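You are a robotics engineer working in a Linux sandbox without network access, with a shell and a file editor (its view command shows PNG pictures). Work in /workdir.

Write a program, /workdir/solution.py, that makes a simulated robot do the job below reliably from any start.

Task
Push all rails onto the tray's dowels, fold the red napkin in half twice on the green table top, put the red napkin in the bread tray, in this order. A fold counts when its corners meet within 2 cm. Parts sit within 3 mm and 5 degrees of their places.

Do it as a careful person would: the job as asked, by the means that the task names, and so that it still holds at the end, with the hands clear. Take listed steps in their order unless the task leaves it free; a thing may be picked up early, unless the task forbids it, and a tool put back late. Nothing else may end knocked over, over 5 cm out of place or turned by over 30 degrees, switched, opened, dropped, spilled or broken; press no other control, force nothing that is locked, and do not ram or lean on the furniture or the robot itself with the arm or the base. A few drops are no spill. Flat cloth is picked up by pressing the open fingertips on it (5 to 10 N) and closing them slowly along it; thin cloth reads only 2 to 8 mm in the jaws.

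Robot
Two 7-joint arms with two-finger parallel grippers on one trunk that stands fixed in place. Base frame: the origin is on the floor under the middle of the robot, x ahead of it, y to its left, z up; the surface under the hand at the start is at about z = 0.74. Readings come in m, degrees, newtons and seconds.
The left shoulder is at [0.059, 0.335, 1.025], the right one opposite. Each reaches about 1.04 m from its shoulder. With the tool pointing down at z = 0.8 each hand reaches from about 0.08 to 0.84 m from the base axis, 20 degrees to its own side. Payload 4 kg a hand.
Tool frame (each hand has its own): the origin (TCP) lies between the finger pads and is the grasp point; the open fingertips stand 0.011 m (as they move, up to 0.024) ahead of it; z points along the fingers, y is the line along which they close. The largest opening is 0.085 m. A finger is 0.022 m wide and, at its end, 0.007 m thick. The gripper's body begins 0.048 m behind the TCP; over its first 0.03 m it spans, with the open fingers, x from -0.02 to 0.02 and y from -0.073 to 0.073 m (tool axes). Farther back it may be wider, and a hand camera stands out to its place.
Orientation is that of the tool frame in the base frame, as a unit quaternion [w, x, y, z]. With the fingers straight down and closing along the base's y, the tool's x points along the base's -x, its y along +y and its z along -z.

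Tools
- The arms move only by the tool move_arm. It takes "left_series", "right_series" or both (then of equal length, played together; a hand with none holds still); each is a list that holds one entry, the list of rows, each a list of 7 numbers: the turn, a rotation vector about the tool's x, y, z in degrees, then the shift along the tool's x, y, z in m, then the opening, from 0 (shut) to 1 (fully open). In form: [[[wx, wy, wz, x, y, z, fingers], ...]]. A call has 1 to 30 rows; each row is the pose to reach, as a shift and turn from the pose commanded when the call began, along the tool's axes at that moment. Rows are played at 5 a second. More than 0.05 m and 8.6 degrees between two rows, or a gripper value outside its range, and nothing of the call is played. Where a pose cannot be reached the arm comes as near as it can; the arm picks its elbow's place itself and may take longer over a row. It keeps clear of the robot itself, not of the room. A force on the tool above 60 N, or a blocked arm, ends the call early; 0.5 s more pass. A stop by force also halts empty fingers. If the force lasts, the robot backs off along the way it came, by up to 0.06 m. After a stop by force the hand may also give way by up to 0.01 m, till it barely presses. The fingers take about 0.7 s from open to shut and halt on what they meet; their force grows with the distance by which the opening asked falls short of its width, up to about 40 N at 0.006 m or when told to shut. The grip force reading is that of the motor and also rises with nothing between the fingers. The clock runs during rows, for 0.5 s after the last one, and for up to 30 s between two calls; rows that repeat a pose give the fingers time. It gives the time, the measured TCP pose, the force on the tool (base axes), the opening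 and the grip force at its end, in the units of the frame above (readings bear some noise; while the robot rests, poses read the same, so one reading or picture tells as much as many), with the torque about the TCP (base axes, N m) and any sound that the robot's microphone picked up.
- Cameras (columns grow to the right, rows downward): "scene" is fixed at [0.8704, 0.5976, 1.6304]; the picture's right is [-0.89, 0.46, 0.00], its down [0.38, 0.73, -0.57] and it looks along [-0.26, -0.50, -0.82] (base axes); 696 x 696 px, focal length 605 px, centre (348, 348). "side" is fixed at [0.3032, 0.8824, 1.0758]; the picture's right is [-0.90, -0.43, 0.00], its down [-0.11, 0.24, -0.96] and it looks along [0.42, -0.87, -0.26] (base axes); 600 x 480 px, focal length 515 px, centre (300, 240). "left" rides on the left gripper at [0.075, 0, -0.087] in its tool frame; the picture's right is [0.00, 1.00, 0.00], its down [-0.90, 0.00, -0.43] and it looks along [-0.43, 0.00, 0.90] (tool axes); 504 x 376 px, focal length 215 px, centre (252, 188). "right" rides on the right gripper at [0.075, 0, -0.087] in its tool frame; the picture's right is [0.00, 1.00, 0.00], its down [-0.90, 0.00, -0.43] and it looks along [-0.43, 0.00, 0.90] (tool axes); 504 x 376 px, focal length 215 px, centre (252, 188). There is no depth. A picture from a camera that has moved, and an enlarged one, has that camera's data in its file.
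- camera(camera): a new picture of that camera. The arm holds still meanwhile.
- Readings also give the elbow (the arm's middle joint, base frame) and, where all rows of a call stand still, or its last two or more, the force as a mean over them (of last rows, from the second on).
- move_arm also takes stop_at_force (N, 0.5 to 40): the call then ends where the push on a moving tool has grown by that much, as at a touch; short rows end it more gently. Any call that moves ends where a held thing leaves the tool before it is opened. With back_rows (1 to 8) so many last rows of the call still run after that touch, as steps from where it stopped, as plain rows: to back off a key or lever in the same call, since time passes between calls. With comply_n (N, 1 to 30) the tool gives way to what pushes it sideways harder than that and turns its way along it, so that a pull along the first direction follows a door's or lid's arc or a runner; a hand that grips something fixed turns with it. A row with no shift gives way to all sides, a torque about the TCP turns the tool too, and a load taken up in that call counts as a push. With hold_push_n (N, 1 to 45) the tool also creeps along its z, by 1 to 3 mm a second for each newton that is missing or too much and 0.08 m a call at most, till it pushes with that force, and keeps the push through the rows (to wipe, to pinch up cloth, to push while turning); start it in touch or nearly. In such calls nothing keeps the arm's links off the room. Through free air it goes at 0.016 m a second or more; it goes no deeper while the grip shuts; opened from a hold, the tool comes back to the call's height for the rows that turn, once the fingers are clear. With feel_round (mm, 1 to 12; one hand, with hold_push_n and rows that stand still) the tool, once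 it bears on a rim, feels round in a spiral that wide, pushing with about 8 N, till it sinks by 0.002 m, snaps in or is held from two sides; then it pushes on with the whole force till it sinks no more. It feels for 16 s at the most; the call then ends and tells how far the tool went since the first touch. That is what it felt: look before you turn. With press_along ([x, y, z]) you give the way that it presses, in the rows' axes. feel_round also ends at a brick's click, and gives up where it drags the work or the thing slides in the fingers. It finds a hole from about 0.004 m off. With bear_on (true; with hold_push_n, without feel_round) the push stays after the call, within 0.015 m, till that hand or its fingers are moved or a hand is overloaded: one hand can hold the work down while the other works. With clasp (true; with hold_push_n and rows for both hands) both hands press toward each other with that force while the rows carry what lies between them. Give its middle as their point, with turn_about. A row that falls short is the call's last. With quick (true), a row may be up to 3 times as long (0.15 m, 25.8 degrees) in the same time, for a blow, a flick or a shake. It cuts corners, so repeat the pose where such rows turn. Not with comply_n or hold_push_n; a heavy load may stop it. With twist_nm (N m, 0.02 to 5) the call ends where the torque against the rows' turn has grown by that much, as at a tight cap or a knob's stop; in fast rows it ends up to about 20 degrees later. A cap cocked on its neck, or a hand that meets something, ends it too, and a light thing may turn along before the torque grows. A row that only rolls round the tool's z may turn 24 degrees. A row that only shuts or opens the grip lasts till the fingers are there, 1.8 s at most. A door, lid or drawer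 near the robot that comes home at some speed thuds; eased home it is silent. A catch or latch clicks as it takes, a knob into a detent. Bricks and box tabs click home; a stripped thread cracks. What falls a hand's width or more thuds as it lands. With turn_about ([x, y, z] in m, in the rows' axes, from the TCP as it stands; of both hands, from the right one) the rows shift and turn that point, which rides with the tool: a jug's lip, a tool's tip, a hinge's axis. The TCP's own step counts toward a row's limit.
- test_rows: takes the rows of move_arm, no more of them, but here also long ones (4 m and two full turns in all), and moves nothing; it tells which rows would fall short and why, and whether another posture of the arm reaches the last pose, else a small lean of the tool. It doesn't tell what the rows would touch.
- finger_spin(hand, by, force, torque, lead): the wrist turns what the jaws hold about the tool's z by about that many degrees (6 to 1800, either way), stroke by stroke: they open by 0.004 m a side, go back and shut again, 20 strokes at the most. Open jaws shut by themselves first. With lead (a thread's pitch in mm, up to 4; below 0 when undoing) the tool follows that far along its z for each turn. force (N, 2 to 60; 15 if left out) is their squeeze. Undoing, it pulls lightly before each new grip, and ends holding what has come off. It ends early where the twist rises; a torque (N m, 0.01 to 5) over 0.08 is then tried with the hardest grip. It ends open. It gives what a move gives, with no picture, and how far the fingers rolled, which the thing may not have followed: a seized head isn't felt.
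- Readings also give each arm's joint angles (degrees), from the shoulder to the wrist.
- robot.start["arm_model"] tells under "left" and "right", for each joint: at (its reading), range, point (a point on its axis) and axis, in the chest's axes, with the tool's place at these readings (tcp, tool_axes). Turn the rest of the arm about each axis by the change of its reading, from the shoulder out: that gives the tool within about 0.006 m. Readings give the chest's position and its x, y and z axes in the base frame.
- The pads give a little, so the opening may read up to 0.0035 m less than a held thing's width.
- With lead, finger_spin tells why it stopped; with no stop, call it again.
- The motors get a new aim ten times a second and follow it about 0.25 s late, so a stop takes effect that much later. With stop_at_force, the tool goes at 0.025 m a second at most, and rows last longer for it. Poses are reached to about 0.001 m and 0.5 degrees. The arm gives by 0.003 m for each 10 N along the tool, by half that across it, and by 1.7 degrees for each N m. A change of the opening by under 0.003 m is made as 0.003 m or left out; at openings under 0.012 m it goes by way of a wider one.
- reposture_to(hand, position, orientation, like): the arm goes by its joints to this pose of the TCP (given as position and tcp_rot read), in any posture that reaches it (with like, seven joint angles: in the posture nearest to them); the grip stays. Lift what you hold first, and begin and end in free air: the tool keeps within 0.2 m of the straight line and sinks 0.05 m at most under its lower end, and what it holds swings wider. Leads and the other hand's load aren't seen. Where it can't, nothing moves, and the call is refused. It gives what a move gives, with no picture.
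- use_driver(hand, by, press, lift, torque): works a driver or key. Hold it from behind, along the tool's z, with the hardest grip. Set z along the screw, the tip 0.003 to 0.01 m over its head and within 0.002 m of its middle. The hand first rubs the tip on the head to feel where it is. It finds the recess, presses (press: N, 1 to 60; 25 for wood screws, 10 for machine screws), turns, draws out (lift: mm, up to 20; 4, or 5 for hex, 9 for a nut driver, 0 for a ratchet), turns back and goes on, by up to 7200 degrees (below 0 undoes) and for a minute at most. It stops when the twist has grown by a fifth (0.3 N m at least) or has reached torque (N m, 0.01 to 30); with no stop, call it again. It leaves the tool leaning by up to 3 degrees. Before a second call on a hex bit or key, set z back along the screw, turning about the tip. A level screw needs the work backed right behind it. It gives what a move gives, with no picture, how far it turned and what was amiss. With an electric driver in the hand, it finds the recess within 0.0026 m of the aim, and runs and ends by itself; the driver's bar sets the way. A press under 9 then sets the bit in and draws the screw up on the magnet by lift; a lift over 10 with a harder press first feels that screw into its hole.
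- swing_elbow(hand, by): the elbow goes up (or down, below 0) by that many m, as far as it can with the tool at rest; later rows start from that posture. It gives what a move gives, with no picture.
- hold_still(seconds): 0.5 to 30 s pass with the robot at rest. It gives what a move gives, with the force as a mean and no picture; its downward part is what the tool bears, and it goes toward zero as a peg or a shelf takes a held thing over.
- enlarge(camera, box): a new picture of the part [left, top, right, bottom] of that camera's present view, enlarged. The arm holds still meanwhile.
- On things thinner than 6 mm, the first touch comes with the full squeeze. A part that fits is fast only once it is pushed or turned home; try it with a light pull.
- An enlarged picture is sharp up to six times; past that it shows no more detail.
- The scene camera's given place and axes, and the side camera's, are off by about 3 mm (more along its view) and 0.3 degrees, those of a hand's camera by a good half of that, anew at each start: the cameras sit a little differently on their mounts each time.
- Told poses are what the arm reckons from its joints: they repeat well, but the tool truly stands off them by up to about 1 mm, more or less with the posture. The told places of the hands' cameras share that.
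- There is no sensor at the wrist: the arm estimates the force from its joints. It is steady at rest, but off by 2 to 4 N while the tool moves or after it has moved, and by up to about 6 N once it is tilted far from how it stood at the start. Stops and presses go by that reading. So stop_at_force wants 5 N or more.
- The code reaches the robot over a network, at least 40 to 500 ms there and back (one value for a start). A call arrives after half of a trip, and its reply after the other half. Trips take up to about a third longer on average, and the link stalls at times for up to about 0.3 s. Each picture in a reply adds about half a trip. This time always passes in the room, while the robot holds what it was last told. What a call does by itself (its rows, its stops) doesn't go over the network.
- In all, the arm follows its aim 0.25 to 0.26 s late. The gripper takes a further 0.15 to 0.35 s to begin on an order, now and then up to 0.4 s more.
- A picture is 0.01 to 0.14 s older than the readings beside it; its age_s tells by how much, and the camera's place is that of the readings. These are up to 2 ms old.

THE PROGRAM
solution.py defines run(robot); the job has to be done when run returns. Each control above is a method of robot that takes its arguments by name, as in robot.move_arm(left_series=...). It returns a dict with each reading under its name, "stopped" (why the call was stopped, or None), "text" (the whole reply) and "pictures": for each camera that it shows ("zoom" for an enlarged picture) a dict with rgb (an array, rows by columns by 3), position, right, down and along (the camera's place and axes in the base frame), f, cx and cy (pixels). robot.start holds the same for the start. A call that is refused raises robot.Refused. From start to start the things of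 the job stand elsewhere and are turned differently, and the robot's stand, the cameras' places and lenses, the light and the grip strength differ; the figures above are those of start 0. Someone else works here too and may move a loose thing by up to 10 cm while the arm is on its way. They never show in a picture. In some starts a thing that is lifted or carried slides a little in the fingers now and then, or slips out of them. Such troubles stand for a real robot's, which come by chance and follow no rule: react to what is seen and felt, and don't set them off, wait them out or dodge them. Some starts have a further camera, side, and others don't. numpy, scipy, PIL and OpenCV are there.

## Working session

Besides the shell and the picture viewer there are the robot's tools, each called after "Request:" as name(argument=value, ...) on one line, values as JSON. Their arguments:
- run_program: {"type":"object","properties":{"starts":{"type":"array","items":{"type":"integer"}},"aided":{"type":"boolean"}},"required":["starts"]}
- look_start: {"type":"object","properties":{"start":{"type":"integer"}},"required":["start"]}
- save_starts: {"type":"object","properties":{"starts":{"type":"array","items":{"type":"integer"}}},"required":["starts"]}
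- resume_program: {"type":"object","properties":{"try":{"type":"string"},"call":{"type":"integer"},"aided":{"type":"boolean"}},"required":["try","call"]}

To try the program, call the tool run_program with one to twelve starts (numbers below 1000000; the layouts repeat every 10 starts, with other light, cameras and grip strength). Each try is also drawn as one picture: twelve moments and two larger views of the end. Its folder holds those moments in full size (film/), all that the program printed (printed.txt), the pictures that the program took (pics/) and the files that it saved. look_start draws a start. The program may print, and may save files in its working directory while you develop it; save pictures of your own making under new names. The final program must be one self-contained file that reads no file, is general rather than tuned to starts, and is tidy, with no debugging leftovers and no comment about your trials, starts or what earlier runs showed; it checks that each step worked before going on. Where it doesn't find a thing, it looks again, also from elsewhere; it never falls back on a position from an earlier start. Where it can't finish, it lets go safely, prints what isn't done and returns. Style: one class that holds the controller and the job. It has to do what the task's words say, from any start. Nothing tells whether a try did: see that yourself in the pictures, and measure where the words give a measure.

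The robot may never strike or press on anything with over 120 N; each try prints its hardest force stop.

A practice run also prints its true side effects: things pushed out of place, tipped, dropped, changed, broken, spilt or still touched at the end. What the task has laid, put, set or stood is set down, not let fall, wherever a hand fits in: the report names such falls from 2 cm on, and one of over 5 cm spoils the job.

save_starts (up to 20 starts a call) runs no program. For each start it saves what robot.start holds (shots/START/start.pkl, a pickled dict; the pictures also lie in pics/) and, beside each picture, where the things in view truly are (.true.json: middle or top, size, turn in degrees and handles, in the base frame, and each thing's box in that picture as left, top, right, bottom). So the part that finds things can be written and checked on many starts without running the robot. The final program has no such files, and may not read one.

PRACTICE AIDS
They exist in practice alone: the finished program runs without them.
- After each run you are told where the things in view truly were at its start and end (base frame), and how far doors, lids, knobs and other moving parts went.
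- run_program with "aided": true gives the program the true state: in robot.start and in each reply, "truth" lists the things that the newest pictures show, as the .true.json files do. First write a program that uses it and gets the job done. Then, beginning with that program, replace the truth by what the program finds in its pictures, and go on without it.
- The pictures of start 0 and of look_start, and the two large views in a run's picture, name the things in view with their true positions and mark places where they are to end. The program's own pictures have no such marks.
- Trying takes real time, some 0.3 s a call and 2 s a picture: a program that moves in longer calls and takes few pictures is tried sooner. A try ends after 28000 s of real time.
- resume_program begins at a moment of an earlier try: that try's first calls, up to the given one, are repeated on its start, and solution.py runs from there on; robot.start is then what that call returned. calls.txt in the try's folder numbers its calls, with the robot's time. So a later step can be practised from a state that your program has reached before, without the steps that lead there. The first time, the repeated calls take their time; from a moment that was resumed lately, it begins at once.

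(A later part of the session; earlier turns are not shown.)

```bash
cd /workdir && head -c 29000 src/d_rails.py
```

```text
    # ------------------------------------------------------------------ the tray

    def lookout(self, hand, y=None):
        """The ways to a place, by default at its own side, from where a hand looks down."""
        y = 0.36 * SIDE[hand] if y is None else y
        return [self.rise(hand, 0.13), Way(np.array([0.62, y, self.table_z + 0.25]), tool(0, 25), 1.0)]

    def survey(self, aside=0.0):
        """Pictures of the table from both hands and from the scene camera."""
        self.travel({"left": self.lookout("left", 0.36 + aside),
                     "right": self.lookout("right", -0.12 + aside)}, settle=1)
        for hand in set(HANDS) - self.calibrated:
            self.calibrate(hand)
        views = [self.look(camera) for camera in (*HANDS, "scene")]
        self.map_table(views)
        return views

    @staticmethod
    def tray_boxes(slots):
        """The tray's base and the rails in these slots."""
        boxes = [Box(TRAY_SIZE, "tray", "green")]
        for kind, x, y in (SLOTS[slot] for slot in slots):
            size = RAIL_SIZE[kind][[1, 0, 2]] if kind == "short" else RAIL_SIZE[kind]
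            boxes.append(Box(size, "rail", "backdrop", np.array([x, y, (TRAY_SIZE[2] + size[2]) / 2])))
        return boxes

    def find_tray(self, views):
        """Find the tray anywhere in these views."""
        wood = self.mapped(views, "tray", TRAY_TOP) > 0
        wood = largest(morph(wood & self.table, cv2.MORPH_OPEN, 6))
        evidence = np.where(self.mapped(views, "green", TRAY_TOP) > 0, -1.0, wood)
        for _, pose in self.find_rectangles(evidence, {"tray": TRAY_SIZE[:2]}, 0.45, 1):
            if self.tray is not None and pose.R[:, 0] @ self.tray.R[:, 0] < 0:
                pose = Pose(pose.p, turn(UP, 180) @ pose.R)
            pose = Pose(pose.p + (TRAY_TOP - TRAY_SIZE[2] / 2) * UP, pose.R)
            pose, support = self.fit_body(views, pose, self.tray_boxes(SLOTS),
                                          [0.05, 0.05, 0, 0, 0, 10], 0.02)
            if min(support[:2].max(), support[2:].max()) > 0.15 or self.seated:
                self.tray = pose
                return
        raise Setback("the tray is not in view")

    def track_tray(self, views, radius=0.012):
        """Refine the tray's pose from close views; True if two of its edges confirm it."""
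        boxes = self.tray_boxes(self.seated if self.carried else SLOTS)
        pose, support = self.fit_body(views, self.tray, boxes, [0.01, 0.01, 0, 0, 0, 3], radius)
        confirmed = min(support[:2].max(), support[2:].max()) > 0.1 and support.sum() > 0.45
        if confirmed:
            self.tray = pose
        return confirmed

    def view_tray(self):
        """A picture from above the tray, which is looked for again if it is not there."""
        for attempt in range(3):
            above = np.r_[self.tray.p[:2] - [0.125, 0], self.table_z + 0.26]
            self.travel({"right": [self.rise("right", 0.12),
                                   Way(above, tool(0, 25), None if self.carried else 1.0)]}, settle=1)
            view = self.look("right")
            if self.track_tray([view], 0.02):
                return view
            self.find_tray([view, self.look("scene")][:2 if attempt else 1])
        raise Setback("the tray cannot be made out")

    def measure_tray(self):
        """Find the tray; its known size checks the table's height, its dowels its far end."""
        for aside in (0.0, -0.2, 0.2, 0.0):
            try:
                self.find_tray(self.survey(aside))
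                view = self.view_tray()
                break
            except Setback as setback:
                print("Looking again:", setback)
        else:
            raise Setback("the tray was not found")
        self.map_table([view])
        self.travel({"right": [Way(np.r_[self.tray.p[:2] - [0.04, 0], self.table_z + 0.19])]}, settle=1)
        view = self.look("right")
        pose, support = self.fit_body([view], self.tray, self.tray_boxes(()),
                                      [0.02, 0.02, 0.02, 0, 0, 3], 0.015)
        if support[:2].min() > 0.3 and abs(pose.p[2] - self.tray.p[2]) > 0.004:
            self.tray, self.table_z = pose, pose.p[2] - TRAY_TOP + TRAY_SIZE[2] / 2
        self.track_tray([view], 0.005)
        grey = cv2.GaussianBlur(view["light"], (0, 0), 0.7)
        relief = np.sqrt(np.abs(cv2.blur((grey - cv2.medianBlur(grey, 5)) ** 2, (9, 9))))
        _, x, _ = SLOTS["divider"]
        dowels = np.array([[[end * x, side * RAIL_HOLE["short"], 0.02] for side in (-1, 1)]
                           for end in (1, -1)])
        ahead, behind = sample(relief, project(view, self.tray.p + dowels @ self.tray.R.T)).sum(1)
        if behind > 2 * ahead:
            self.tray = Pose(self.tray.p, turn(UP, 180) @ self.tray.R)

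    def slot_pose(self, slot, tray=None):
        """Where a slot's rail sits; its x is the heading from which the hand brings it."""
        tray = self.tray if tray is None else tray
        kind, x, y = SLOTS[slot]
        pose = compose(tray, Pose(np.array([x, y, TRAY_SIZE[2] / 2 + 0.015]),
                                  turn(UP, 90 if kind == "short" else 0)))
        if pose.R[:, 0] @ level(-90 if kind == "short" else 0) < 0:
            pose = Pose(pose.p, turn(UP, 180) @ pose.R)
        return pose

    def slot_in_reach(self, slot, tray=None):
        grasp = self.rail_grasp(SLOTS[slot][0], self.slot_pose(slot, tray))
        return self.spare_reach("right", grasp.p + 0.04 * UP, grasp.R)

    def handle(self):
        """The dowel (tray frame) by which the tray is slid: a near one, away from the napkin."""
        end = -np.sign(self.tray.R[0, 0])
        return np.array([end * SLOTS["far"][1], end * RAIL_HOLE["short"], 0.0])

    def slide_tray(self, by):
        """Lift the tray's near end by a dowel, clear of the table's edge, and slide it."""
        hand, R = "right", tool(heading_of(self.tray.R[:, 0] * np.sign(self.tray.R[0, 0])))
        height = self.table_z + TRAY_TOP + TIP + 0.003

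        def dowel():
            return np.r_[(self.tray.p + self.tray.R @ self.handle())[:2], height]

        self.travel({hand: [self.rise(hand, 0.11), Way(dowel() + 0.05 * UP, R, 0.36)]})
        self.track_tray([self.look(hand)], 0.006)
        if self.move(hand, dowel(), step=0.015, stop_at_force=10):
            self.shift(hand, 0.05 * UP)
            raise Setback("the fingers met something beside the dowel")
        self.move(hand, opening=0.0)
        held = 0.004 < self.gap(hand) < 0.011
        if held:
            there = self.aim[hand].p
            self.play({hand: [Way(there + 0.006 * UP), Way(there + by + 0.006 * UP),
                              Way(there + by)]}, step=0.016, rows=2)
            self.tray = Pose(self.tray.p + by, self.tray.R)
        self.move(hand, opening=0.36)
        self.shift(hand, 0.06 * UP)
        if not held:
            raise Setback("the dowel was missed")

    def draw_tray_near(self, slot):
        """Slide the tray toward the robot until a slot is in reach."""
        for _ in range(4):
            if self.slot_in_reach(slot) > 0:
                return
            if self.tray_home is None:
                self.tray_home = self.tray
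            way = unit(self.tray.R @ (self.handle() * [1.85, 1, 0]))
            for distance in np.arange(0.01, 0.3, 0.004):
                tray = Pose(self.tray.p + distance * way, self.tray.R)
                if self.slot_in_reach(slot, tray) > 0.013 or self.inside_table(tray.p) < 0.07:
                    break
            self.slide_tray(distance * way)
            self.view_tray()
        raise Setback("the tray's far dowels stay out of reach")

    def put_tray_back(self):
        for _ in range(4):
            if self.tray_home is None or np.linalg.norm(self.tray.p - self.tray_home.p) < 0.02:
                self.tray_home = None
                return
            self.slide_tray((self.tray_home.p - self.tray.p
                             + (self.tray_home.R - self.tray.R) @ self.handle()) * [1, 1, 0])
            self.view_tray()
        raise Setback("the tray does not go back to its place")

    # ------------------------------------------------------------------ the rails

    def on_tray(self, point):
        return (np.abs(self.tray.R.T @ (point - self.tray.p))[:2] < TRAY_SIZE[:2] / 2 + 0.02).all()

    def find_rails(self, views, near=None):
        """The loose rails; with `near`, in a view from above that place, also those that lie flat."""
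        base = TRAY_TOP if near is not None and self.on_tray(near) else 0.0
        for view in views:
            view["loose"] = view["rail"] & ~view["gripper"]
            for slot in self.seated:
                view["loose"] &= ~silhouette(view, self.slot_pose(slot), RAIL_SIZE[SLOTS[slot][0]] + 0.005)
        green, rail, tray, napkin = (self.mapped(views, name, base + 0.027) > 0
                                     for name in ("green", "loose", "tray", "napkin"))
        rail &= morph(self.table | footprint(self.tray, *TRAY_SIZE[:2]), cv2.MORPH_DILATE, 4)
        sizes = {(kind, True): size[:2] for kind, size in RAIL_SIZE.items()}
        if near is not None:
            rail &= np.linalg.norm(self.grid[..., :2] - near[:2], axis=-1) < 0.25
            sizes.update({(kind, False): size[::2] for kind, size in RAIL_SIZE.items()})
        evidence = np.select([green, rail, tray | napkin], [-1.0, 1.0, -0.5], 0.0)
        return [Rail(kind, Pose(pose.p + (base + (0.015 if standing else 0.008)) * UP, pose.R), standing)
                for (kind, standing), pose
                in self.find_rectangles(evidence, sizes, 0.55 if base else 0.8, 12)
                if self.inside_table(pose.p) > 0.02 or self.on_tray(pose.p)]

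    @staticmethod
    def rail_grasp(kind, pose, ahead=None):
        """The hand's pose on a rail: leaning along it, with the hole ahead in the camera's view."""
        if ahead is None:
            ahead = 0.012 if kind == "long" else 0.0
        return Pose(pose.p + pose.R @ [ahead, 0, 0.016], pose.R @ tool(0, RAIL_LEAN))

    def facing(self, hand, rail):
        """The hand's spare reach at a rail, and the rail's pose, turned end for end if that helps."""
        options = []
        for half_turns in (0, 1):
            pose = Pose(rail.pose.p, turn(UP, 180 * half_turns) @ rail.pose.R)
            grasp = self.rail_grasp(rail.kind, pose)
            if abs(heading_of(pose.R[:, 0])) < 110:
                options.append((self.spare_reach(hand, grasp.p + 0.07 * UP, grasp.R), pose))
        return max(options, key=lambda option: option[0])

    def grip_rail(self, hand, grasp, pose, step):
        """Go down to a grasp, or till the fingertips touch, and grip the rail that is at `pose`."""
        touched = self.move(hand, grasp.p, step=step, settle=1, stop_at_force=8)
        self.move(hand, self.pose(hand).p + 0.002 * UP if touched else None, opening=0.0)
        if not 0.012 < self.gap(hand) < 0.036:
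            raise Setback("the jaws did not close on the rail")
        there = self.pose(hand)
        along = unit(np.cross(UP, there.R[:, 1]))
        middle = there.p + along * (along @ (pose.p - there.p))
        pose = Pose(np.r_[middle[:2], pose.p[2]], turn(UP, heading_of(along)))
        self.carried = hand, compose(inverse(there), pose), pose
        return self.carried[1]

    def pick_rail(self, hand, rail):
        """Grip a rail. Gives its pose in the tool's frame, or None if it does not stand there."""
        pose, other = self.facing(hand, rail)[1], HANDS[hand == "left"]
        grasp = self.rail_grasp(rail.kind, pose)
        self.travel({hand: [self.rise(hand, 0.11), Way(grasp.p + 0.075 * UP, grasp.R, 0.5)],
                     other: self.lookout(other)}, settle=1)
        for _ in range(3):
            view = self.look(hand)
            found, support = self.fit_body([view], pose, [Box(RAIL_SIZE[rail.kind], "rail", "coloured")],
                                           [0.02, 0.01, 0, 0, 0, 4], 0.012)
            hole = self.find_hole(view, found, RAIL_HOLE[rail.kind], 0.008)
            if support[:2].max() < 0.3 or support[:2].min() < 0.1 or hole is None:
                return None
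            moved, pose = np.linalg.norm(found.p - pose.p), found
            grasp = self.rail_grasp(rail.kind, pose)
            if moved < 0.006:
                break
            self.travel({hand: [Way(grasp.p + 0.075 * UP, grasp.R)]}, settle=1)
        self.move(hand, grasp.p + 0.032 * UP, grasp.R, 0.34, step=0.02)
        held = self.grip_rail(hand, grasp, pose, 0.005)
        if self.gap(hand) > 0.019:
            raise Setback("the jaws closed on more than the rail")
        return held

    def rescue_rail(self, hand, rail, place):
        """Take up a rail that lies flat or on top of something, and stand it at a free place."""
        other, pose = HANDS[hand == "left"], self.facing(hand, rail)[1]
        self.travel({hand: [self.rise(hand, 0.13)], other: self.lookout(other)})
        for _ in range(3):
            R = pose.R @ tool(0, RAIL_LEAN)
            self.travel({hand: [Way(pose.p + 0.17 * UP - 0.04 * pose.R[:, 0], R, 1.0)]}, settle=1)
            view = self.look(hand)
            rails = self.find_rails([view], pose.p)
            if not rails:
                raise Setback("the rail is not where it was seen")
            found = min(rails, key=lambda found: np.linalg.norm(found.pose.p - pose.p))
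            moved, pose = np.linalg.norm(found.pose.p - pose.p), self.facing(hand, found)[1]
            if np.linalg.norm(pose.p - rail.pose.p) > 0.06:
                raise Setback("the rail has been moved")
            if moved < 0.012:
                break
        along, across = np.meshgrid(np.linspace(-0.015, 0.015, 7),
                                    np.r_[-0.03:-0.018:0.002, 0.02:0.032:0.002])
        beside = np.stack([along, across, np.zeros_like(along)], -1)
        seats = [(self.slot_pose(slot), RAIL_HOLE[SLOTS[slot][0]]) for slot in SLOTS]
        dowels = np.array([seat.p + side * hole * seat.R[:, 0]
                           for seat, hole in seats for side in (-1, 1)])
        dowels, hole = (dowels - pose.p) @ pose.R[:, :2], RAIL_HOLE[found.kind]
        caught = np.hypot(np.abs(dowels[:, 0]) - hole, dowels[:, 1]) < 0.009

        def merit(ahead):
            """Room for the fingers, reach, and nearness to a dowel that the rail has caught."""
            grasp = self.rail_grasp(found.kind, pose, ahead)
            room = sample(view["coloured"], project(view, pose.p + (beside + [ahead, 0, 0]) @ pose.R.T))
            in_the_way = (np.abs(dowels[~caught] - [ahead, 0]) < [0.022, 0.04]).all(1).any()
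            spare = self.spare_reach(hand, grasp.p + 0.06 * UP, grasp.R)
            return (room.mean() - 0.5 * in_the_way + 50 * min(spare, 0)
                    - np.abs(ahead - np.r_[dowels[caught, 0], 0.05][0]) * (3 if caught.any() else 1))

        ahead = max((side * step for side in (1, -1) for step in np.arange(0.035, hole + 0.005, 0.01)),
                    key=merit)
        grasp = self.rail_grasp(found.kind, Pose(np.r_[pose.p[:2], self.table_z + 0.004], pose.R), ahead)
        self.travel({hand: [Way(grasp.p + 0.1 * UP, grasp.R, 0.55)]})
        self.grip_rail(hand, grasp, pose, 0.005)
        flat, there = self.gap(hand) > 0.023, self.pose(hand)
        pose = self.carried[2]
        pose.p[2] = max(there.p[2] - 0.027, self.table_z) + (0.008 if flat else 0.015)
        held = compose(inverse(there), pose)
        self.carried = hand, held, pose
        if caught.any():
            self.draw_off_dowel(hand)
        if flat:
            hand, held = other, self.hand_over(hand, held, found.kind, ahead, place)
        self.lay_rail(hand, held, place, 0.03)

    def draw_off_dowel(self, hand):
        """Lift the held rail off a dowel; it is let down again if the tray comes along."""
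        def edges():
            return self.fit_body([self.look(hand)], self.tray, self.tray_boxes(self.seated),
                                 [0.002, 0.002, 0, 0, 0, 0.5], 0.003)[1].sum()

        before, (p, R) = edges(), self.aim[hand]
        self.play({hand: [Way(p + height * UP, turn(UP, swing) @ R) for height, swing
                          in ((0.006, 2), (0.014, -2), (0.022, 2), (0.035, 0))]}, rows=4)
        if edges() < 0.4 * before:
            self.move(hand, p, step=0.005, stop_at_force=10)
            self.carried = None
            raise Setback("the rail sticks on a dowel")

    def hand_over(self, giver, held, kind, ahead, place):
        """Pass a rail that was gripped lying flat to the other hand, which holds it upright."""
        taker = HANDS[giver == "left"]
        middle = np.array([0.66, np.clip(place.p[1], -0.05, 0.12), self.table_z + 0.13])
        given, taken = (Pose(middle, turn([1, 0, 0], -45 * SIDE[hand])) for hand in (giver, taker))
        offer = compose(given, inverse(held))
        grasp = self.rail_grasp(kind, taken, ahead - np.sign(ahead) * 0.125)
        self.travel({giver: [self.rise(giver, 0.13), Way(*offer)],
                     taker: [self.rise(taker, 0.13), Way(grasp.p + 0.08 * taken.R[:, 2], grasp.R, 0.6)]},
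                    step=0.035)
        self.travel({taker: [Way(grasp.p)]}, step=0.02)
        self.move(taker, opening=0.0)
        if not 0.012 < self.gap(taker) < 0.02:
            self.move(taker, opening=0.6)
            self.shift(taker, 0.08 * taken.R[:, 2])
            self.travel({taker: self.lookout(taker)})
            raise Setback("the other hand did not get hold of the rail")
        self.move(giver, opening=0.65)
        self.carried = taker, compose(inverse(self.pose(taker)), taken), place
        self.shift(giver, 0.07 * given.R[:, 2], step=0.025)
        self.travel({giver: self.lookout(giver)[1:]})
        return self.carried[1]

    def free_place(self, kind, views):
        """A free place for a rail that both hands reach."""
        things = sum(self.mapped(views, name, 0.0) for name in ("rail", "tray", "napkin")) > 0
        things = morph(things & (self.mapped(views, "green", 0.0) == 0), cv2.MORPH_OPEN, 1)
        room = cv2.distanceTransform((self.table & ~things).astype(np.uint8), cv2.DIST_L2, 5) * CELL
        middles = self.grid[::5, ::5][room[::5, ::5] > 0.02] + (self.table_z + 0.015) * UP
        middles = middles[middles[:, 1] > -0.15]
        best, half = (-0.012, None), RAIL_SIZE[kind][0] / 2
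        for heading in np.arange(-40.0, 41.0, 5.0) if len(middles) else ():
            R = turn(UP, heading)
            grasp = self.rail_grasp(kind, Pose(middles, R))
            line = middles[:, None] + np.linspace(-half, half, 25)[:, None] * R[:, 0]
            spare = np.min([self.spare_reach(hand, grasp.p + 0.07 * UP, grasp.R) for hand in HANDS], 0)
            score = np.minimum(np.minimum(spare / 2, sample(room, cells(line)).min(1) - 0.025), 0.02)
            score -= 0.01 * np.abs(middles[:, 1] - 0.05) + 1e-5 * abs(heading)
            if score.max() > best[0]:
                best = score.max(), Pose(middles[np.argmax(score)], R)
        if best[1] is None:
            raise Setback("there is no free place for a rail")
        return best[1]

    def lay_rail(self, hand, held, pose, doubt=0.012):
        """Carry the held rail to a pose on the table, set it down by touch and let go."""
        goal = compose(pose, inverse(held))
        self.travel({hand: [self.rise(hand, 0.075 + doubt), Way(goal.p + (0.042 + doubt) * UP, goal.R),
                            Way(goal.p + doubt * UP)]}, step=0.035)
        self.move(hand, goal.p - doubt * UP, step=0.004, stop_at_force=8)
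        self.move(hand, opening=(self.gap(hand) + 0.011) / JAW)
        self.carried = None
        self.shift(hand, 0.05 * UP, step=0.025)

    def fetch_rail(self, kind, attempt):
        """Get a rail of this kind into the right hand, by way of the left one if need be."""
        views = self.survey((0.0, 0.0, 0.12, -0.12, -0.26)[attempt % 5])
        rails = [rail for rail in self.find_rails(views) if not self.on_tray(rail.pose.p)]
        wanted = sorted((rail for rail in rails if rail.kind == kind),
                        key=lambda rail: -self.facing("right", rail)[0])
        if not wanted:
            raise Setback("no %s rail is in view" % kind)
        rail = wanted[attempt // 2 % len(wanted)]
        others = [other for other in rails if other is not rail
                  and np.linalg.norm(other.pose.p - rail.pose.p) < 0.1]
        if attempt % 4 == 3 and others:
            rail = min(others, key=lambda other: np.linalg.norm(other.pose.p - rail.pose.p))
        hand = "right" if self.facing("right", rail)[0] > 0 else max(
            HANDS, key=lambda hand: self.facing(hand, rail)[0])
        place = None if hand == "right" else self.free_place(rail.kind, views)
        held = self.pick_rail(hand, rail)
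        if held is not None and hand == "right" and rail.kind == kind:
            return held
        place = place or self.free_place(rail.kind, views)
        if held is None:
            self.rescue_rail(hand, rail, place)
        else:
            self.lay_rail(hand, held, place)
        held = self.pick_rail("right", Rail(kind, place, True)) if rail.kind == kind else None
        if held is None:
            raise Setback("no %s rail stands at the free place" % kind)
        return held

    def rail_in_hand(self, kind, held, gripped=None):
        """Measure the held rail's pose in the tool's frame, by its outline and its hole.

        `gripped` is the hole's place in the picture when the rail still stood on the table.
        """
        view = self.look("right", [126, 0, 378, 188])
        there, mark = self.pose("right"), np.array([RAIL_HOLE[kind], 0, 0.015])
        boxes, pose = [Box(RAIL_SIZE[kind], "rail", "coloured")], compose(there, held)
        pose, _ = self.fit_body([view], pose, boxes, [0.02, 0.003, 0, 0, 0, 1], 0.005)
        hole = self.find_hole(view, pose, mark[0], 0.025)
        if hole is None:
            raise Setback("the rail has slid far in the fingers")
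        if gripped is not None and np.linalg.norm(hole - gripped) < 2.5:
            return held, hole, view
        slid = gripped is not None
        pose, support = self.fit_body([view], compose(there, held) if slid else pose, boxes,
                                      [0.02, 0.003, 0.01 * slid, 0, 5 * slid, 1], 0.005,
                                      [(view, mark, hole)])
        if support[:2].max() < 0.12:
            raise Setback("the held rail cannot be made out")
        return compose(inverse(there), pose), hole, view

    def push_rail(self, goal):
        """From just over the dowels, push the held rail down to the hand's goal. True if home.

        A rail that bears on both dowels is felt round; one that has caught one of them is swung.
        """
        hand, down = "right", [*map(float, -goal.R[2])]

        def above():
            return self.pose(hand).p[2] - goal.p[2]

        self.shift(hand, -0.011 * UP, step=0.004, settle=1)
        if above() < DOWEL - 0.004:
            self.shift(hand, -(above() + 0.012) * UP, step=0.005, stop_at_force=7)
        for width in (1.0, 1.5, 2.0):
            there = self.pose(hand).p
            if above() > DOWEL - 0.004:
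                self.move(hand, there, rows=3, hold_push_n=10, feel_round=3 * width, press_along=down)
            elif above() > 0.005:
                self.play({hand: [Way(there, turn(UP, 1.5 * width * side) @ goal.R)
                                  for side in (1, 0, -1, 0)]}, rows=6, hold_push_n=7, press_along=down)
        return above() < 0.005

    def seat_rail(self, slot, held):
        """Bring the held rail over its dowels, line it up by eye and push it home."""
        hand, kind = "right", SLOTS[slot][0]
        held, hole, _ = self.rail_in_hand(kind, held)
        for attempt in range(4):
            seat = self.slot_pose(slot)
            inward = unit((self.tray.p - seat.p) * [1, 1, 0]) * (-1 if slot == "divider" else 1)
            goal = compose(seat, inverse(held))
            beside = goal.p + 0.03 * inward + 0.042 * UP
            if self.spare_reach(hand, beside, goal.R) < -0.015:
                raise Setback("the dowels are out of reach")
            ways = [Way(beside, goal.R)]
            if np.linalg.norm(beside - self.aim[hand].p) > 0.06:
                ways = [self.rise(hand, 0.115), Way(np.r_[beside[:2], self.table_z + 0.115], goal.R),
                        *ways]
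            self.travel({hand: ways}, step=0.04, settle=1)
            held, hole, close = self.rail_in_hand(kind, held, hole)
            if not self.track_tray([self.look(hand), close]):
                self.view_tray()
                continue
            goal = compose(self.slot_pose(slot), inverse(held))
            self.move(hand, goal.p + 0.04 * UP, goal.R, step=0.02)
            self.trim(hand, Pose(goal.p + (DOWEL + (0.0045 if kind == "short" else 0.009)) * UP, goal.R))
            if kind == "long":
                self.shift(hand, -0.0045 * UP)
            home = self.push_rail(goal)
            if home or self.pose(hand).p[2] < goal.p[2] + DOWEL - 0.006:
                self.move(hand, self.pose(hand).p, opening=0.34)
                self.carried = None
                self.shift(hand, 0.075 * UP, step=0.025, settle=1)
                self.aim[hand] = self.pose(hand)
                return
            self.shift(hand, 0.02 * UP, step=0.01)
        raise Setback("the rail does not go onto its dowels")

    def holes_at(self, view, slot):
        """Marks of the holes that a view from above, or its enlargement, shows in a slot's rail."""
        seat, hole, marks = self.slot_pose(slot), RAIL_HOLE[SLOTS[slot][0]], []
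        top = seat.p + 0.015 * UP + np.linspace(-1, 1, 40)[:, None] * hole * seat.R[:, 0]
        if sample(view["coloured"], project(view, top[None, 4:-4])).mean() > 0.3:
            return marks
        for place, point in ((-hole, top[0]), (hole, top[-1])):
            close, uv = view, self.find_hole(view, seat, place, 0.005)
            if uv is None and not (marks and slot in self.seated):
                middle = np.clip(project(view, point), [63, 47], np.subtract(view["light"].shape[::-1], [63, 47]))
                close = self.look(view["camera"], [*map(int, np.r_[middle - [63, 47], middle + [63, 47]])])
                uv = self.find_hole(close, seat, place, 0.005)
            if uv is not None:
                marks.append((close, self.tray.R.T @ (point - self.tray.p), uv))
        return marks

    def check_slots(self, view):
        """Note the slots in which a view from above shows a rail with both holes on the dowels."""
        holes = {slot: self.holes_at(view, slot) for slot in SLOTS}
        self.tray, _ = self.fit_body([view], self.tray, self.tray_boxes(self.seated),
                                     [0.003, 0.003, 0, 0, 0, 1], 0.004,
                                     [mark for slot in self.seated for mark in holes[slot]])
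        distance = view["position"][2] - self.tray.p[2]
        self.seated = [slot for slot, marks in holes.items() if (slot in self.seated) + sum(
            np.linalg.norm(uv - project(close, self.tray.p + self.tray.R @ point))
            < 0.003 * close["f"] / distance for close, point, uv in marks) >= 2]

    def build_tray(self):
        """Push the five rails on; for those out of reach the tray is drawn nearer meanwhile."""
        self.measure_tray()
        shorts = sorted((slot for slot in SLOTS if SLOTS[slot][0] == "short"),
                        key=lambda slot: -self.slot_pose(slot).p[0])
        failures = 0
        for _ in range(45):
            try:
                self.let_go()
                view = self.view_tray()
                self.check_slots(view)
                empty = [slot for slot in (*shorts, "right", "left") if slot not in self.seated]
                if not empty:
                    return self.put_tray_back()
                strays = [rail for rail in self.find_rails([view], self.tray.p)
                          if self.on_tray(rail.pose.p)]
                if strays:
                    rail = strays[failures % len(strays)]
                    self.rescue_rail("right", rail, self.free_place(rail.kind, self.survey()))
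                    continue
                if empty[0] not in shorts[:2]:
                    self.put_tray_back()
                self.draw_tray_near(empty[0])
                self.seat_rail(empty[0], self.fetch_rail(SLOTS[empty[0]][0], failures))
                failures = 0
            except Setback as setback:
                print("Once more:", setback)
                failures += SLIPPED not in str(setback)
        raise Setback("not all rails are on their dowels")

    def let_go(self):
        """Put a rail that is still held back where it was taken, and open the hands."""
        if self.carried is not None and self.gap(self.carried[0]) > 0.008:
            self.aim = {hand: self.pose(h
```

```bash
cd /workdir && tail -n 20 src/d_rails.py; head -c 27000 src/e_cloth.py
```

```text
                    continue
                if empty[0] not in shorts[:2]:
                    self.put_tray_back()
                self.draw_tray_near(empty[0])
                self.seat_rail(empty[0], self.fetch_rail(SLOTS[empty[0]][0], failures))
                failures = 0
            except Setback as setback:
                print("Once more:", setback)
                failures += SLIPPED not in str(setback)
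        raise Setback("not all rails are on their dowels")

    def let_go(self):
        """Put a rail that is still held back where it was taken, and open the hands."""
        if self.carried is not None and self.gap(self.carried[0]) > 0.008:
            self.aim = {hand: self.pose(hand) for hand in HANDS}
            self.lay_rail(*self.carried, 0.02)
        self.carried = None
        for hand in HANDS:
            if self.opening[hand] < 0.1:
                self.move(hand, opening=0.4)

    # ------------------------------------------------------------------ seeing the napkin

    @staticmethod
    def cloth_at(view, points):
        """At a 2-D array of points: 1 where a view shows cloth, -1 where none, 0 where it is blind."""
        return sample(np.where(view["gripper"], 0, 2 * view["napkin"] - 1), project(view, points))

    def view_napkin(self):
        """A picture from straight above the napkin's near edge; notes the cells that it covers."""
        for aside in (0.0, 0.0, -0.2, 0.0, 0.2, 0.0, 0.0):
            if self.napkin is None:
                views = self.survey(aside)
            else:
                hand, other = HANDS if self.napkin[1] > 0.12 else HANDS[::-1]
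                above = np.r_[min(self.napkin[0], 0.7) - 0.012, self.napkin[1], self.table_z + 0.275]
                self.travel({hand: [self.rise(hand, 0.13), Way(above, tool(0, 25), 1.0)],
                             other: self.lookout(other)}, settle=1)
                views = [self.look(hand)]
            cloth = morph(self.mapped(views, "napkin", 0.003) > 0, cv2.MORPH_OPEN, 2)
            self.cover = largest(cloth & morph(self.table, cv2.MORPH_DILATE, 25))
            points, expected = self.grid[self.cover], self.napkin
            self.napkin = np.r_[points[:, 0].min(), points[:, 1].mean()] if len(points) > 1000 else None
            if (expected is not None and self.napkin is not None
                    and (np.abs(self.napkin - expected) < [0.025, 0.06]).all()):
                return views[0]
        raise Setback("the napkin is not in view")

    def measure_bench(self):
        """The frame in which the napkin is worked: on the table's near edge, clear of the tray."""
        self.travel({"left": self.lookout("left"),
                     "right": [self.rise("right", 0.13),
                               Way(np.array([0.49, 0.0, self.table_z + 0.25]), tool(0, 25), 1.0)]}, settle=1)
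        view = self.look("right")
        x, y = np.meshgrid(np.arange(0.4, 0.65, 0.0005), np.arange(-0.1, 0.35, 0.005))
        green = sample(view["green"], project(view, np.stack([x, y, np.full_like(x, self.table_z)], -1)))
        step = np.diff(cv2.blur(cv2.blur(green, (21, 1)), (21, 1)), axis=1)
        clear = step.max(1) > 0.04
        x, y = x[0, np.argmax(step, axis=1)][clear], y[clear, 0]
        if len(x) < 15:
            raise Setback("the table's edge cannot be made out")
        line = cv2.fitLine(np.float32(np.c_[x, y] * 1000), cv2.DIST_HUBER, 0, 0.01, 0.01).ravel()
        slope, y = line[0] / line[1], max(0.0, box_points(self.tray, *TRAY_SIZE[:2])[:, 1].max() + 0.21)
        self.bench = Pose(np.array([line[2] / 1000 + slope * (y - line[3] / 1000), y, self.table_z]),
                          turn(UP, -np.degrees(np.arctan(slope))))

    def fit_corner(self, view, point, inward, search):
        """The square corner near a point; `inward` is the heading of its bisector.

        Tells how well the outline fits, and how well the stripes of one of the napkin's own corners.
        """
        point = np.r_[point[:2], self.table_z + 0.002]
        for step, swing in ((search / 6, 4.0), (0.001, 1.5)):
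            along, off = np.meshgrid(np.linspace(0.004, 0.036, 9), np.array([-3, -1.2, 1.2, 3]) * step)
            marks = np.stack([np.r_[along, off], np.r_[off, along], np.zeros((8, 9))], -1).reshape(-1, 3)
            places = point + step * np.c_[np.indices((13, 13)).reshape(2, -1).T - 6, np.zeros(169)]
            headings = inward + swing * np.arange(-4, 5)
            cloth = self.cloth_at(view, np.vstack([places[:, None] + marks @ turn(UP, heading - 45).T
                                                   for heading in headings]))
            scores = (cloth * np.sign(marks[:, :2].min(1))).mean(1)
            best = int(np.argmax(scores))
            point, inward = places[best % 169], headings[best // 169]
        inside = np.stack([*np.meshgrid(*[np.arange(0.002, 0.052, 0.001)] * 2), np.zeros((50, 50))], -1)
        stripes = np.exp(-(wrap(inside[..., :2] - STRIPE, STRIPE_PITCH) / 0.003) ** 2).max(-1)
        redness = sample(view["redness"], project(view, point + inside @ turn(UP, inward - 45).T))
        pattern = cv2.matchTemplate(-redness, np.float32(stripes[4:-4, 4:-4]), cv2.TM_CCOEFF_NORMED).max()
        return Corner(point, inward, scores[best], pattern)

    def trace_outline(self):
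        """Points round the napkin; for each, the share of cloth about it and the heading to that cloth."""
        ring = max(cv2.findContours(self.cover.astype(np.uint8), cv2.RETR_EXTERNAL, cv2.CHAIN_APPROX_NONE)[0],
                   key=len)[:, 0]
        kernel, offsets = disc(10) / disc(10).sum(), np.indices((21, 21)) - 10
        share, x, y = (cv2.filter2D(np.float32(self.cover), -1, kernel * weight)[ring[:, 1], ring[:, 0]]
                       for weight in (1, *offsets))
        points = self.grid[ring[:, 1], ring[:, 0]] + self.table_z * UP
        return points, share, np.degrees(np.arctan2(y, x))

    def outline_tips(self, bluntest):
        """The places where the napkin's outline stands out, the sharpest first."""
        points, share, inward = self.trace_outline()
        tips = []
        for i in np.argsort(share):
            if share[i] < bluntest and all(np.linalg.norm(points[i] - tip.p) > 0.025 for tip in tips):
                tips.append(Corner(points[i], inward[i]))
        return tips

    def own_corners(self, view):
        """The napkin's own corners that lie flat and free, the clearest first."""
        corners = (self.fit_corner(view, tip.p, tip.inward, 0.012) for tip in self.outline_tips(0.42))
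        return sorted((corner for corner in corners if corner.fit > 0.8 and corner.pattern > 0.52),
                      key=lambda corner: -corner.pattern)

    def hem_likeness(self, view, points, inward):
        """Along the outline, how clearly the stripe that borders a hem runs beside it."""
        depths = np.arange(0.003, 0.031, 0.001)
        lines = points[:, None] + 0.002 * UP + depths[:, None] * np.array([*map(level, inward)])[:, None]
        redness = uniform_filter1d(sample(view["redness"], project(view, lines)), 17, axis=0, mode="wrap")
        stripe = redness[:, np.abs(depths - STRIPE + 0.001) < 0.005].min(1)
        flanks = np.minimum(redness[:, :4].max(1), redness[:, depths > STRIPE + 0.009].min(1))
        return np.clip((flanks - stripe - 0.05) / 0.2, 0, 1)

    def hem_ends(self, view, corner):
        """Along both hems from a corner: the length that is seen, and the tip in which it ends."""
        points, share, inward = self.trace_outline()
        likeness = self.hem_likeness(view, points, inward) - np.clip(5 * (share - 0.6), 0, 1)
        start = np.argmin(np.linalg.norm(points - corner.p, axis=1))
        for sense in (1, -1):
            walk = (start + sense * np.arange(0, len(points) // 2, 3)) % len(points)
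            steps = np.r_[0, np.linalg.norm(np.diff(points[walk], axis=0), axis=1)]
            notches = np.maximum.accumulate(np.maximum(share[walk] - 0.6, 0))
            merit = np.cumsum(steps * (likeness[walk] - 0.12)) - 0.15 * share[walk] - 0.3 * notches
            if self.half_open():
                merit -= np.abs((points[walk] - corner.p) @ turn(UP, corner.inward - 45))[:, :2].min(1)
            fitting = (np.cumsum(steps) < NAPKIN) & (np.linalg.norm(points[walk] - corner.p, axis=1) > 0.14)
            if fitting.any():
                i = walk[fitting][np.argmax(merit[fitting])]
                yield merit[fitting].max(), corner, Corner(points[i], inward[i])

    def half_open(self):
        return self.cover.sum() * CELL ** 2 > 0.42 * NAPKIN ** 2

    def lies_open(self, view):
        """Whether the napkin lies spread out, with both corners of its near hem flat and free."""
        ends = self.next_hem(0)
        corners = [] if ends is None else self.own_corners(view)
        return bool(corners) and all(min(np.linalg.norm(corner.p - end) for corner in corners) < 0.02
                                     for end in ends)

    def next_hem(self, folds):
        """The left and right end of the hem to grip next; None unless the shape fits so many folds."""
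        points = self.grid[self.cover][:, :2]
        rectangle = cv2.minAreaRect(np.float32(points))
        box, hems = np.c_[cv2.boxPoints(rectangle), np.full(4, self.table_z)], []
        for ends in permutations(box, 2):
            hem = hem_between(*ends)
            size = np.linalg.norm(ends[0] - ends[1]), 2 * hem.R[:, 0] @ (box.mean(0) - hem.p)
            if (all(least < side < most for side, (least, most) in zip(size, SHAPES[folds]))
                    and len(points) * CELL ** 2 > 0.85 * np.prod(size) and (folds == 1 or hem.R[0, 0] > 0.7)):
                hems.append(ends)
        return max(hems, key=lambda ends: hem_between(*ends).R[:, 0] @ level(20), default=None)

    def check_cloth(self, hand, point):
        """Make sure, by a hand's camera, that the cloth about a point still lies as it was seen."""
        near = np.linalg.norm(self.grid[..., :2] - point[:2], axis=-1) < 0.05
        seen = self.cloth_at(self.look(hand), self.grid[near][None] + (self.table_z + 0.004) * UP)[0]
        inside, outside = (part.sum() / max(np.abs(part).sum(), 1)
                           for part in (seen[self.cover[near]], seen[~self.cover[near]]))
        if inside < 0.5 or outside > -0.4:
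            raise Setback("the napkin is no longer where it was seen")

    # ------------------------------------------------------------------ handling the napkin

    @staticmethod
    def hem_ways(frame, hold, places):
        """Ways for hands that hold a hem, through places: its x and z in a frame, lean, opening."""
        def way(grip, x, z, lean, opening=None):
            R = frame.R @ turn([0, -1, 0], lean) @ grip.R
            return Way(frame.p + frame.R @ (grip.p + [x, 0, z]) - TIP * R[:, 2], R, opening)

        return {hand: [way(grip, *place) for place in places] for hand, grip in hold.items()}

    def carry(self, frame, places, **options):
        """Move the held hem through places, and make sure that it is still held."""
        self.travel(self.hem_ways(frame, self.hold, places), **options)
        if min(map(self.gap, self.hold)) < EMPTY:
            raise Setback("the napkin has " + SLIPPED)

    def release(self, frame, places, **options):
        paths, self.hold = self.hem_ways(frame, self.hold, places), {}
        self.play(paths, **options)
        self.napkin = frame.p[:2] + [places[0][0], 0]

    def touch(self, hand, depth):
        """Lower fingertips that are within `depth` of the cloth until they bear on it."""
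        if not self.shift(hand, -(depth + 0.01) * UP, step=0.005, stop_at_force=6):
            raise Setback("the fingers felt nothing under them")

    def pinch_pose(self, hand, corner):
        """The pose that pinches a corner across its bisector, leaning as little as reach allows."""
        heading = 135 * SIDE[hand] + wrap(corner.inward + 45 * SIDE[hand])
        if heading * SIDE[hand] > 150:
            heading -= 180 * SIDE[hand]
        spot = corner.p + 0.022 * level(corner.inward)
        for lean in (0, 15, -15, 30, -30, 40, -40) if spot[0] > self.bench.p[0] + 0.015 else ():
            R = tool(heading, lean)
            p = spot - TIP * R[:, 2]
            if self.spare_reach(hand, p + 0.075 * UP, R) > 0:
                return Pose(p, R)
        return None

    def pinch(self, plan):
        """Press the open fingertips on each hand's corner, then close them slowly along the cloth."""
        poses = {hand: self.pinch_pose(hand, corner) for hand, corner in plan.items()}
        self.travel({hand: [self.rise(hand, 0.11), Way(poses[hand].p + 0.075 * UP, poses[hand].R, 0.55)]
                     if hand in plan else self.lookout(hand) for hand in HANDS}, settle=1)
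        for hand, corner in plan.items():
            self.check_cloth(hand, corner.p)
            clear = 0.05 if self.inside_tray(corner.p, 0.04) else 0.018
            self.move(hand, poses[hand].p + clear * UP)
            self.touch(hand, clear)
        for hand, (_, R) in poses.items():
            self.move(hand, opening=0.0, rows=10, hold_push_n=8, press_along=[*map(float, -R[2])])
            if self.gap(hand) < EMPTY:
                raise Setback("the pinch caught no cloth")
            heading = 135 if R[:, 0] @ level(plan[hand].inward) < 0 else -45
            self.hold[hand] = Pose(np.zeros(3), tool(heading * SIDE[hand], 10, -90 * SIDE[hand]))

    def hang(self):
        """Hang the napkin from its pinched corners, and draw it taut between them."""
        half = min(0.1, np.linalg.norm(np.ptp([self.aim[hand].p for hand in self.hold], axis=0)) / 2)
        for hand, grip in self.hold.items():
            grip.p[:] = 0.02, half * SIDE[hand], 0
        self.play({hand: [Way(self.aim[hand].p + 0.12 * UP)] for hand in self.hold}, step=0.04)
        self.carry(self.bench, [(0.04, 0.34, 0)], step=0.04, settle=1)
        if len(self.hold) == 2:
            before = self.aim["left"].p - self.aim["right"].p
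            self.play({hand: [Way(self.aim[hand].p + (0.152 - half) * SIDE[hand] * self.bench.R[:, 1])]
                       for hand in HANDS}, step=0.005, stop_at_force=6)
            self.aim = {hand: self.pose(hand) for hand in HANDS}
            gained = (self.aim["left"].p - self.aim["right"].p - before) @ self.bench.R[:, 1]
            for hand, grip in self.hold.items():
                grip.p[1] += SIDE[hand] * (gained - 0.014) / 2

    def draw_in(self):
        """Hang the held hem before the table and draw the cloth in over the edge, which lays it flat."""
        self.carry(self.bench, [(0.0, 0.38, 0), (-0.11, 0.38, 0)], step=0.035, settle=2)
        self.carry(self.bench, [(-0.11, 0.2, 10), (0.047, 0.19, 15), (0.147, 0.17, 20), (0.28, 0.11, 30)],
                   step=0.035)

    def lay_out(self):
        """Lay the hanging napkin out at full length and let go of it."""
        x, lean = (0.32, 30) if len(self.hold) == 2 else (0.37, 40)
        self.draw_in()
        self.carry(self.bench, [(x, 0.02, lean)], step=0.03)
        self.release(self.bench, [(x, 0.02, lean, 0.5), (x - 0.02, 0.1, lean)], rows=3)
        self.napkin = self.bench.p[:2] + [0.1, 0]

    def pinch_plans(self, view):
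        """Corners for the hands to hang the napkin from, those most likely to open it first."""
        def apart(pair):
            return np.abs(pair[0].p - pair[1].p)

        corners, tips = self.own_corners(view), self.outline_tips(0.52)
        hems = [hem for corner in corners for hem in self.hem_ends(view, corner)]
        pairs = [*sorted(combinations(corners, 2), key=lambda pair: max(pair[0].p[0], pair[1].p[0])),
                 *(hem[1:] for hem in sorted(hems, key=lambda hem: -hem[0])),
                 *sorted(combinations(tips[:6], 2), key=lambda pair: apart(pair)[0] - 2 * apart(pair)[1])]
        plans = [dict(zip(HANDS, sorted(pair, key=lambda corner: -corner.p[1]))) for pair in pairs
                 if apart(pair)[1] > max(0.125, 0.8 * apart(pair)[0])
                 and np.linalg.norm(apart(pair)) < NAPKIN + 0.012]
        plans += [{HANDS[int(corner.p[1] < 0)]: corner} for corner in corners + tips]
        return [plan for plan in plans if all(self.pinch_pose(*item) for item in plan.items())]

    def spread(self, view, attempt):
        """Pinch the napkin up, hang it and lay it out."""
        plans = self.pinch_plans(view)
        if not plans:
            raise Setback("the napkin lies out of reach")
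        self.pinch(plans[attempt // 2 % len(plans)])
        self.hang()
        self.lay_out()
        self.draped = False

    def press(self, places, R, opening):
        """Set each hand's fingertips down on its place on the napkin."""
        self.travel({hand: [self.rise(hand, 0.1), Way(places[hand] + 0.08 * UP, R, opening),
                            Way(places[hand] + 0.045 * UP)]
                     if hand in places else self.lookout(hand) for hand in HANDS})
        for hand in places:
            self.touch(hand, 0.03)

    def slide(self, paths):
        """Slide the pressing fingertips level through ways, and lift them off."""
        for hand, ways in paths.items():
            z = self.aim[hand].p[2] - 0.002
            ways[:] = [Way(np.r_[p[:2], z], R) for p, R, _ in (Way(self.aim[hand].p), *ways)]
        self.play(paths, step=0.015, settle=1)
        self.play({hand: [Way(self.aim[hand].p + 0.07 * UP)] for hand in paths})

    def drag(self, hem, x):
        """Press on the napkin and slide it until its hem lies along the table's edge, x inside it."""
        goal = shifted(self.bench, x)
        angle = wrap(heading_of(goal.R[:, 0]) - heading_of(hem.R[:, 0]))
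        if self.folds == 0:
            places, opening = {hand: shifted(hem, 0.06, 0.12 * SIDE[hand]).p for hand in HANDS}, 0.5
        else:
            ahead = 0.06 if x < 0 else NAPKIN / 2 / self.folds
            places, opening = {HANDS[int(hem.p[1] < 0.03)]: shifted(hem, ahead).p}, 1.0
        R = tool(-angle / 2, 10)
        self.press(places, R, opening)
        parts = np.linspace(0, angle, int(abs(angle) / 8) + 2)[int(self.folds == 0):]
        self.slide({hand: [Way(compose(goal, compose(inverse(hem), self.aim[hand])).p, turn(UP, part) @ R)
                           for part in parts] for hand in places})
        self.napkin = goal.p[:2]

    def drape(self, view):
        """Slide a side that is folded in over the table's edge, where it falls open, and back.

        False unless the napkin lies half open, in reach, and with just one free corner at the front.
        """
        corners = [corner for corner in self.own_corners(view) if 15 < abs(wrap(corner.inward)) < 75]
        if len(corners) != 1 or not self.half_open():
            return False
        corner, = corners
        side, R = -1 if wrap(corner.inward) < 0 else 1, tool(0, 25)
        frame = Pose(np.r_[corner.p[:2], self.table_z], turn(UP, corner.inward - 45 * side))
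        near, far, apart = HANDS[side > 0], HANDS[side < 0], np.array([0.15, 0.13 * side, 0])
        spots = {near: shifted(frame, 0.04, 0.04 * side).p, far: shifted(frame, 0.19, 0.17 * side).p}
        places = {hand: spot - TIP * R[:, 2] * [1, 1, 0] for hand, spot in spots.items()}
        if (sample(self.cover, cells([list(spots.values())])).min() < 1
                or self.spare_reach(far, places[far] + 0.08 * UP, R) < 0):
            return False
        self.draped = True
        self.press(places, R, 0.0)
        paths = {near: [], far: []}
        for x, y, angle in DRAPE:
            p = shifted(self.bench, x, 0.03 + y * side).p
            paths[far].append(Way(p))
            paths[near].append(Way(p - self.bench.R @ turn(UP, angle * side) @ apart))
        self.slide(paths)
        self.napkin = self.bench.p[:2] + [0.06, 0.03]
        return True

    def scoop(self, hem, width, grips, splay):
        """Grip an overhanging hem by its faces: one finger lifts it, the other closes on it from above.

        `grips` gives each hand's place along the hem.
        """
        def jaws(x, z, opening):
            """The place that puts the lower fingertip at x and z."""
            across, back = opening * JAW / 2, 0.013 * opening ** 2
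            return x + (across + back) * np.sqrt(0.5), z + (across - back) * np.sqrt(0.5), 45, opening

        middle = compose(inverse(self.bench), hem).p[1]
        hold = {hand: Pose(np.array([0, middle + y, 0]), tool(90 * SIDE[hand], -splay))
                for hand, y in grips.items()}
        paths = self.hem_ways(self.bench, hold, [jaws(-0.035, 0.06, 0.9)])
        self.travel({hand: [self.rise(hand, 0.11), *paths[hand]] if hand in hold else self.lookout(hand)
                     for hand in HANDS}, settle=1)
        for hand in hold:
            self.check_cloth(hand, hem.p + SIDE[hand] * width / 2 * hem.R[:, 1])
        self.travel(self.hem_ways(self.bench, hold, [jaws(-0.03, -0.03, 0.9)]))
        under = [jaws(x, z, 0.9) for x, z in ((-0.001, -0.03), (-0.001, -0.002), (0.003, 0.003))]
        self.play(self.hem_ways(self.bench, hold, under), step=0.012, settle=1)
        self.play(self.hem_ways(self.bench, hold, [jaws(0.003, 0.003, opening)
                                                   for opening in np.linspace(0.75, 0, 6)]), settle=1)
        if min(map(self.gap, hold)) < 2 * EMPTY:
            raise Setback("the jaws did not close on the hem")
        frame = compose(inverse(hem), self.bench)
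        self.hold = {hand: compose(frame, Pose(grip.p + [0.003, 0, 0], grip.R)) for hand, grip in hold.items()}
        self.carry(hem, [(0.0, 0.04, 45)], step=0.02)

    def lower_hem(self, guess, width, search):
        """The frame of the hem that lies on the table below the held one, by both hands' cameras."""
        corners = [self.fit_corner(self.look(hand), guess.p + SIDE[hand] * width / 2 * guess.R[:, 1],
                                   heading_of(guess.R[:, 0]) - 45 * SIDE[hand], search) for hand in HANDS]
        if (min(corner.fit for corner in corners) < 0.5
                or abs(np.linalg.norm(corners[0].p - corners[1].p) - width) > 0.02):
            raise Setback("the lower edge does not lie flat")
        return hem_between(*(np.r_[corner.p[:2], self.table_z] for corner in corners))

    def fold(self, hem, width):
        """Hang the napkin from a hem, lay its lower half down and bring the hem onto the lower edge.

        The way back follows the line on which the upper layer hangs slack and drags nothing.
        """
        splay = 13 if self.folds else -150 * self.bench.p[1]
        self.scoop(hem, width, {hand: SIDE[hand] * (width / 2 - 0.024) for hand in HANDS}, splay)
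        self.carry(self.bench, [(0.017, 0.2, 25)], step=0.04)
        self.draw_in()
        lower = shifted(self.bench, 0.06)
        self.carry(lower, [(0.135, 0.15, 10)], step=0.025, settle=1)
        lower = self.lower_hem(lower, width, 0.042)
        self.carry(lower, [(0.115, 0.145, 25), (0.065, 0.095, 35)], step=0.025, settle=1)
        lower = self.lower_hem(lower, width, 0.021)
        lower = Pose(lower.p + lower.R @ SHEAR * self.folds, lower.R)
        low = 0.019 if self.folds else 0.016
        self.carry(lower, [(0.05, 0.078, 45), (0.016, 0.042, 45), (0.004, low, 45)], step=0.015, settle=1)
        self.release(lower, [(0.004, low, 45, 0.17)] * 3 + [(-0.036, low + 0.012, 45), (-0.041, 0.1, 45)],
                     step=0.015)
        self.view_napkin()
        ends = self.next_hem(self.folds + 1)
        if ends is None or np.ptp(self.grid[self.cover] @ lower.R[:, 0]) > NAPKIN / 2 + 0.011:
            raise Setback("the fold's corners do not meet")
        self.folds += 1

    def compartment(self):
        """The frame on the floor of the napkin's compartment, its x away from the robot."""
        return Pose(self.tray.p + self.tray.R @ [TRAY_INSIDE, 0, TRAY_SIZE[2] / 2],
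                    turn(UP, wrap(heading_of(self.tray.R[:, 0]), 180)))

    def inside_tray(self, points, margin):
        frame = self.compartment()
        return (np.abs((points - frame.p) @ frame.R)[..., :2] < np.add([0.111, 0.116], margin)).all(-1)

    def lies_in_tray(self, view):
        """Whether a view from above shows the napkin in its compartment, and still folded."""
        if not self.on_tray(np.r_[self.napkin, self.table_z]):
            return False
        self.track_tray([view], 0.02)
        points = self.grid[largest(self.mapped([view], "napkin", TRAY_TOP + 0.004) > 0)]
        sides = cv2.minAreaRect(np.float32(points[:, :2]))[1]
        return self.inside_tray(points, 0.02).mean() > 0.95 and 0.125 < min(sides) and max(sides) < 0.19

    def lay_packet(self, frame):
        """Lay the hanging, folded napkin down about a frame's origin and let go of it."""
        self.carry(frame, [(0.062, 0.2, 15), (0.062, 0.15, 15)], step=0.04, settle=1)
        self.carry(frame, [(0.017, 0.11, 20), (-0.073, 0.018, 32)], step=0.02, settle=1)
        self.release(frame, [(-0.073, 0.018, 32, 0.25)] * 3 + [(-0.11, 0.078, 32)], step=0.015)

    def put_in_tray(self, hem, width):
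        self.scoop(hem, width, {"right": 0.0}, 0)
        self.carry(hem, [(0.08, 0.21, 15)], step=0.035)
        for _ in range(3):
            frame = self.compartment()
            self.carry(frame, [(0.062, 0.2, 15)], step=0.04, settle=1)
            view = self.look("right")
            if not self.track_tray([view], 0.02):
                self.find_tray([view, self.look("scene")])
            if np.linalg.norm(self.compartment().p - frame.p) < 0.01:
                return self.lay_packet(self.compartment())
        raise Setback("the tray cannot be made out")

    def let_go_of_napkin(self):
        """Lay down cloth that is still held, and open and raise the hands."""
        self.aim = {hand: self.pose(hand) for hand in HANDS}
        self.hold = {hand: grip for hand, grip in self.hold.items() if self.gap(hand) >= EMPTY}
        if self.hold and min(self.aim[hand].p[2] for hand in self.hold) > self.table_z + 0.08:
            for hand in set(HANDS) - set(self.hold):
                self.travel({hand: self.lookout(hand)})
            if self.folds == 2:
                self.lay_packet(shifted(self.bench, 0.13))
            else:
                self.lay_out()
        self.hold = {}
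        paths = {hand: [Way(p + 0.003 * UP, opening=max(self.opening[hand], 0.4)),
                        Way(p + 0.003 * UP - R[:, 2] * [0.056, 0.056, 0.016])]
                 for hand, (p, R) in self.aim.items() if p[2] < self.table_z + 0.08}
        if paths:
            self.play(paths, step=0.015, rows=3)

    def work_hem(self, view, ends, attempt):
        """Bring a hem over the table's edge, or, once it is there, fold or carry the napkin by it."""
        heading = heading_of(hem_between(*ends).R[:, 0])
        ends = np.array([[*self.fit_corner(view, end, heading - 45 * side, 0.012).p[:2], self.table_z]
                         for end, side in zip(ends, (1, -1))])
        hem, width = hem_between(*ends), np.linalg.norm(ends[0] - ends[1])
        x, y, _ = ((ends - self.bench.p) @ self.bench.R).T
        overhang = OVERHANG[self.folds] - 0.003 * (attempt % 2)
        if np.abs(x + overhang - 0.001).max() < 0.006 and abs(y.mean()) < 0.02 and y[0] > y[1]:
            (self.fold if self.folds < 2 else self.put_in_tray)(hem, width)
        elif x.min() > 0 and hem.R[:, 0] @ self.bench.R[:, 0] > np.cos(np.radians(15)):
            self.drag(hem, -overhang)
        else:
            self.drag(hem, 0.035)
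            if x.max() < 0:
                raise Setback("the hem did not stand out evenly")

    def fold_and_place_napkin(self):
        """Look at the napkin and do what its state calls for, until it lies folded in the tray."""
        failures = 0
        for _ in range(45):
            try:
                self.let_go_of_napkin()
                if self.bench is None:
                   
```

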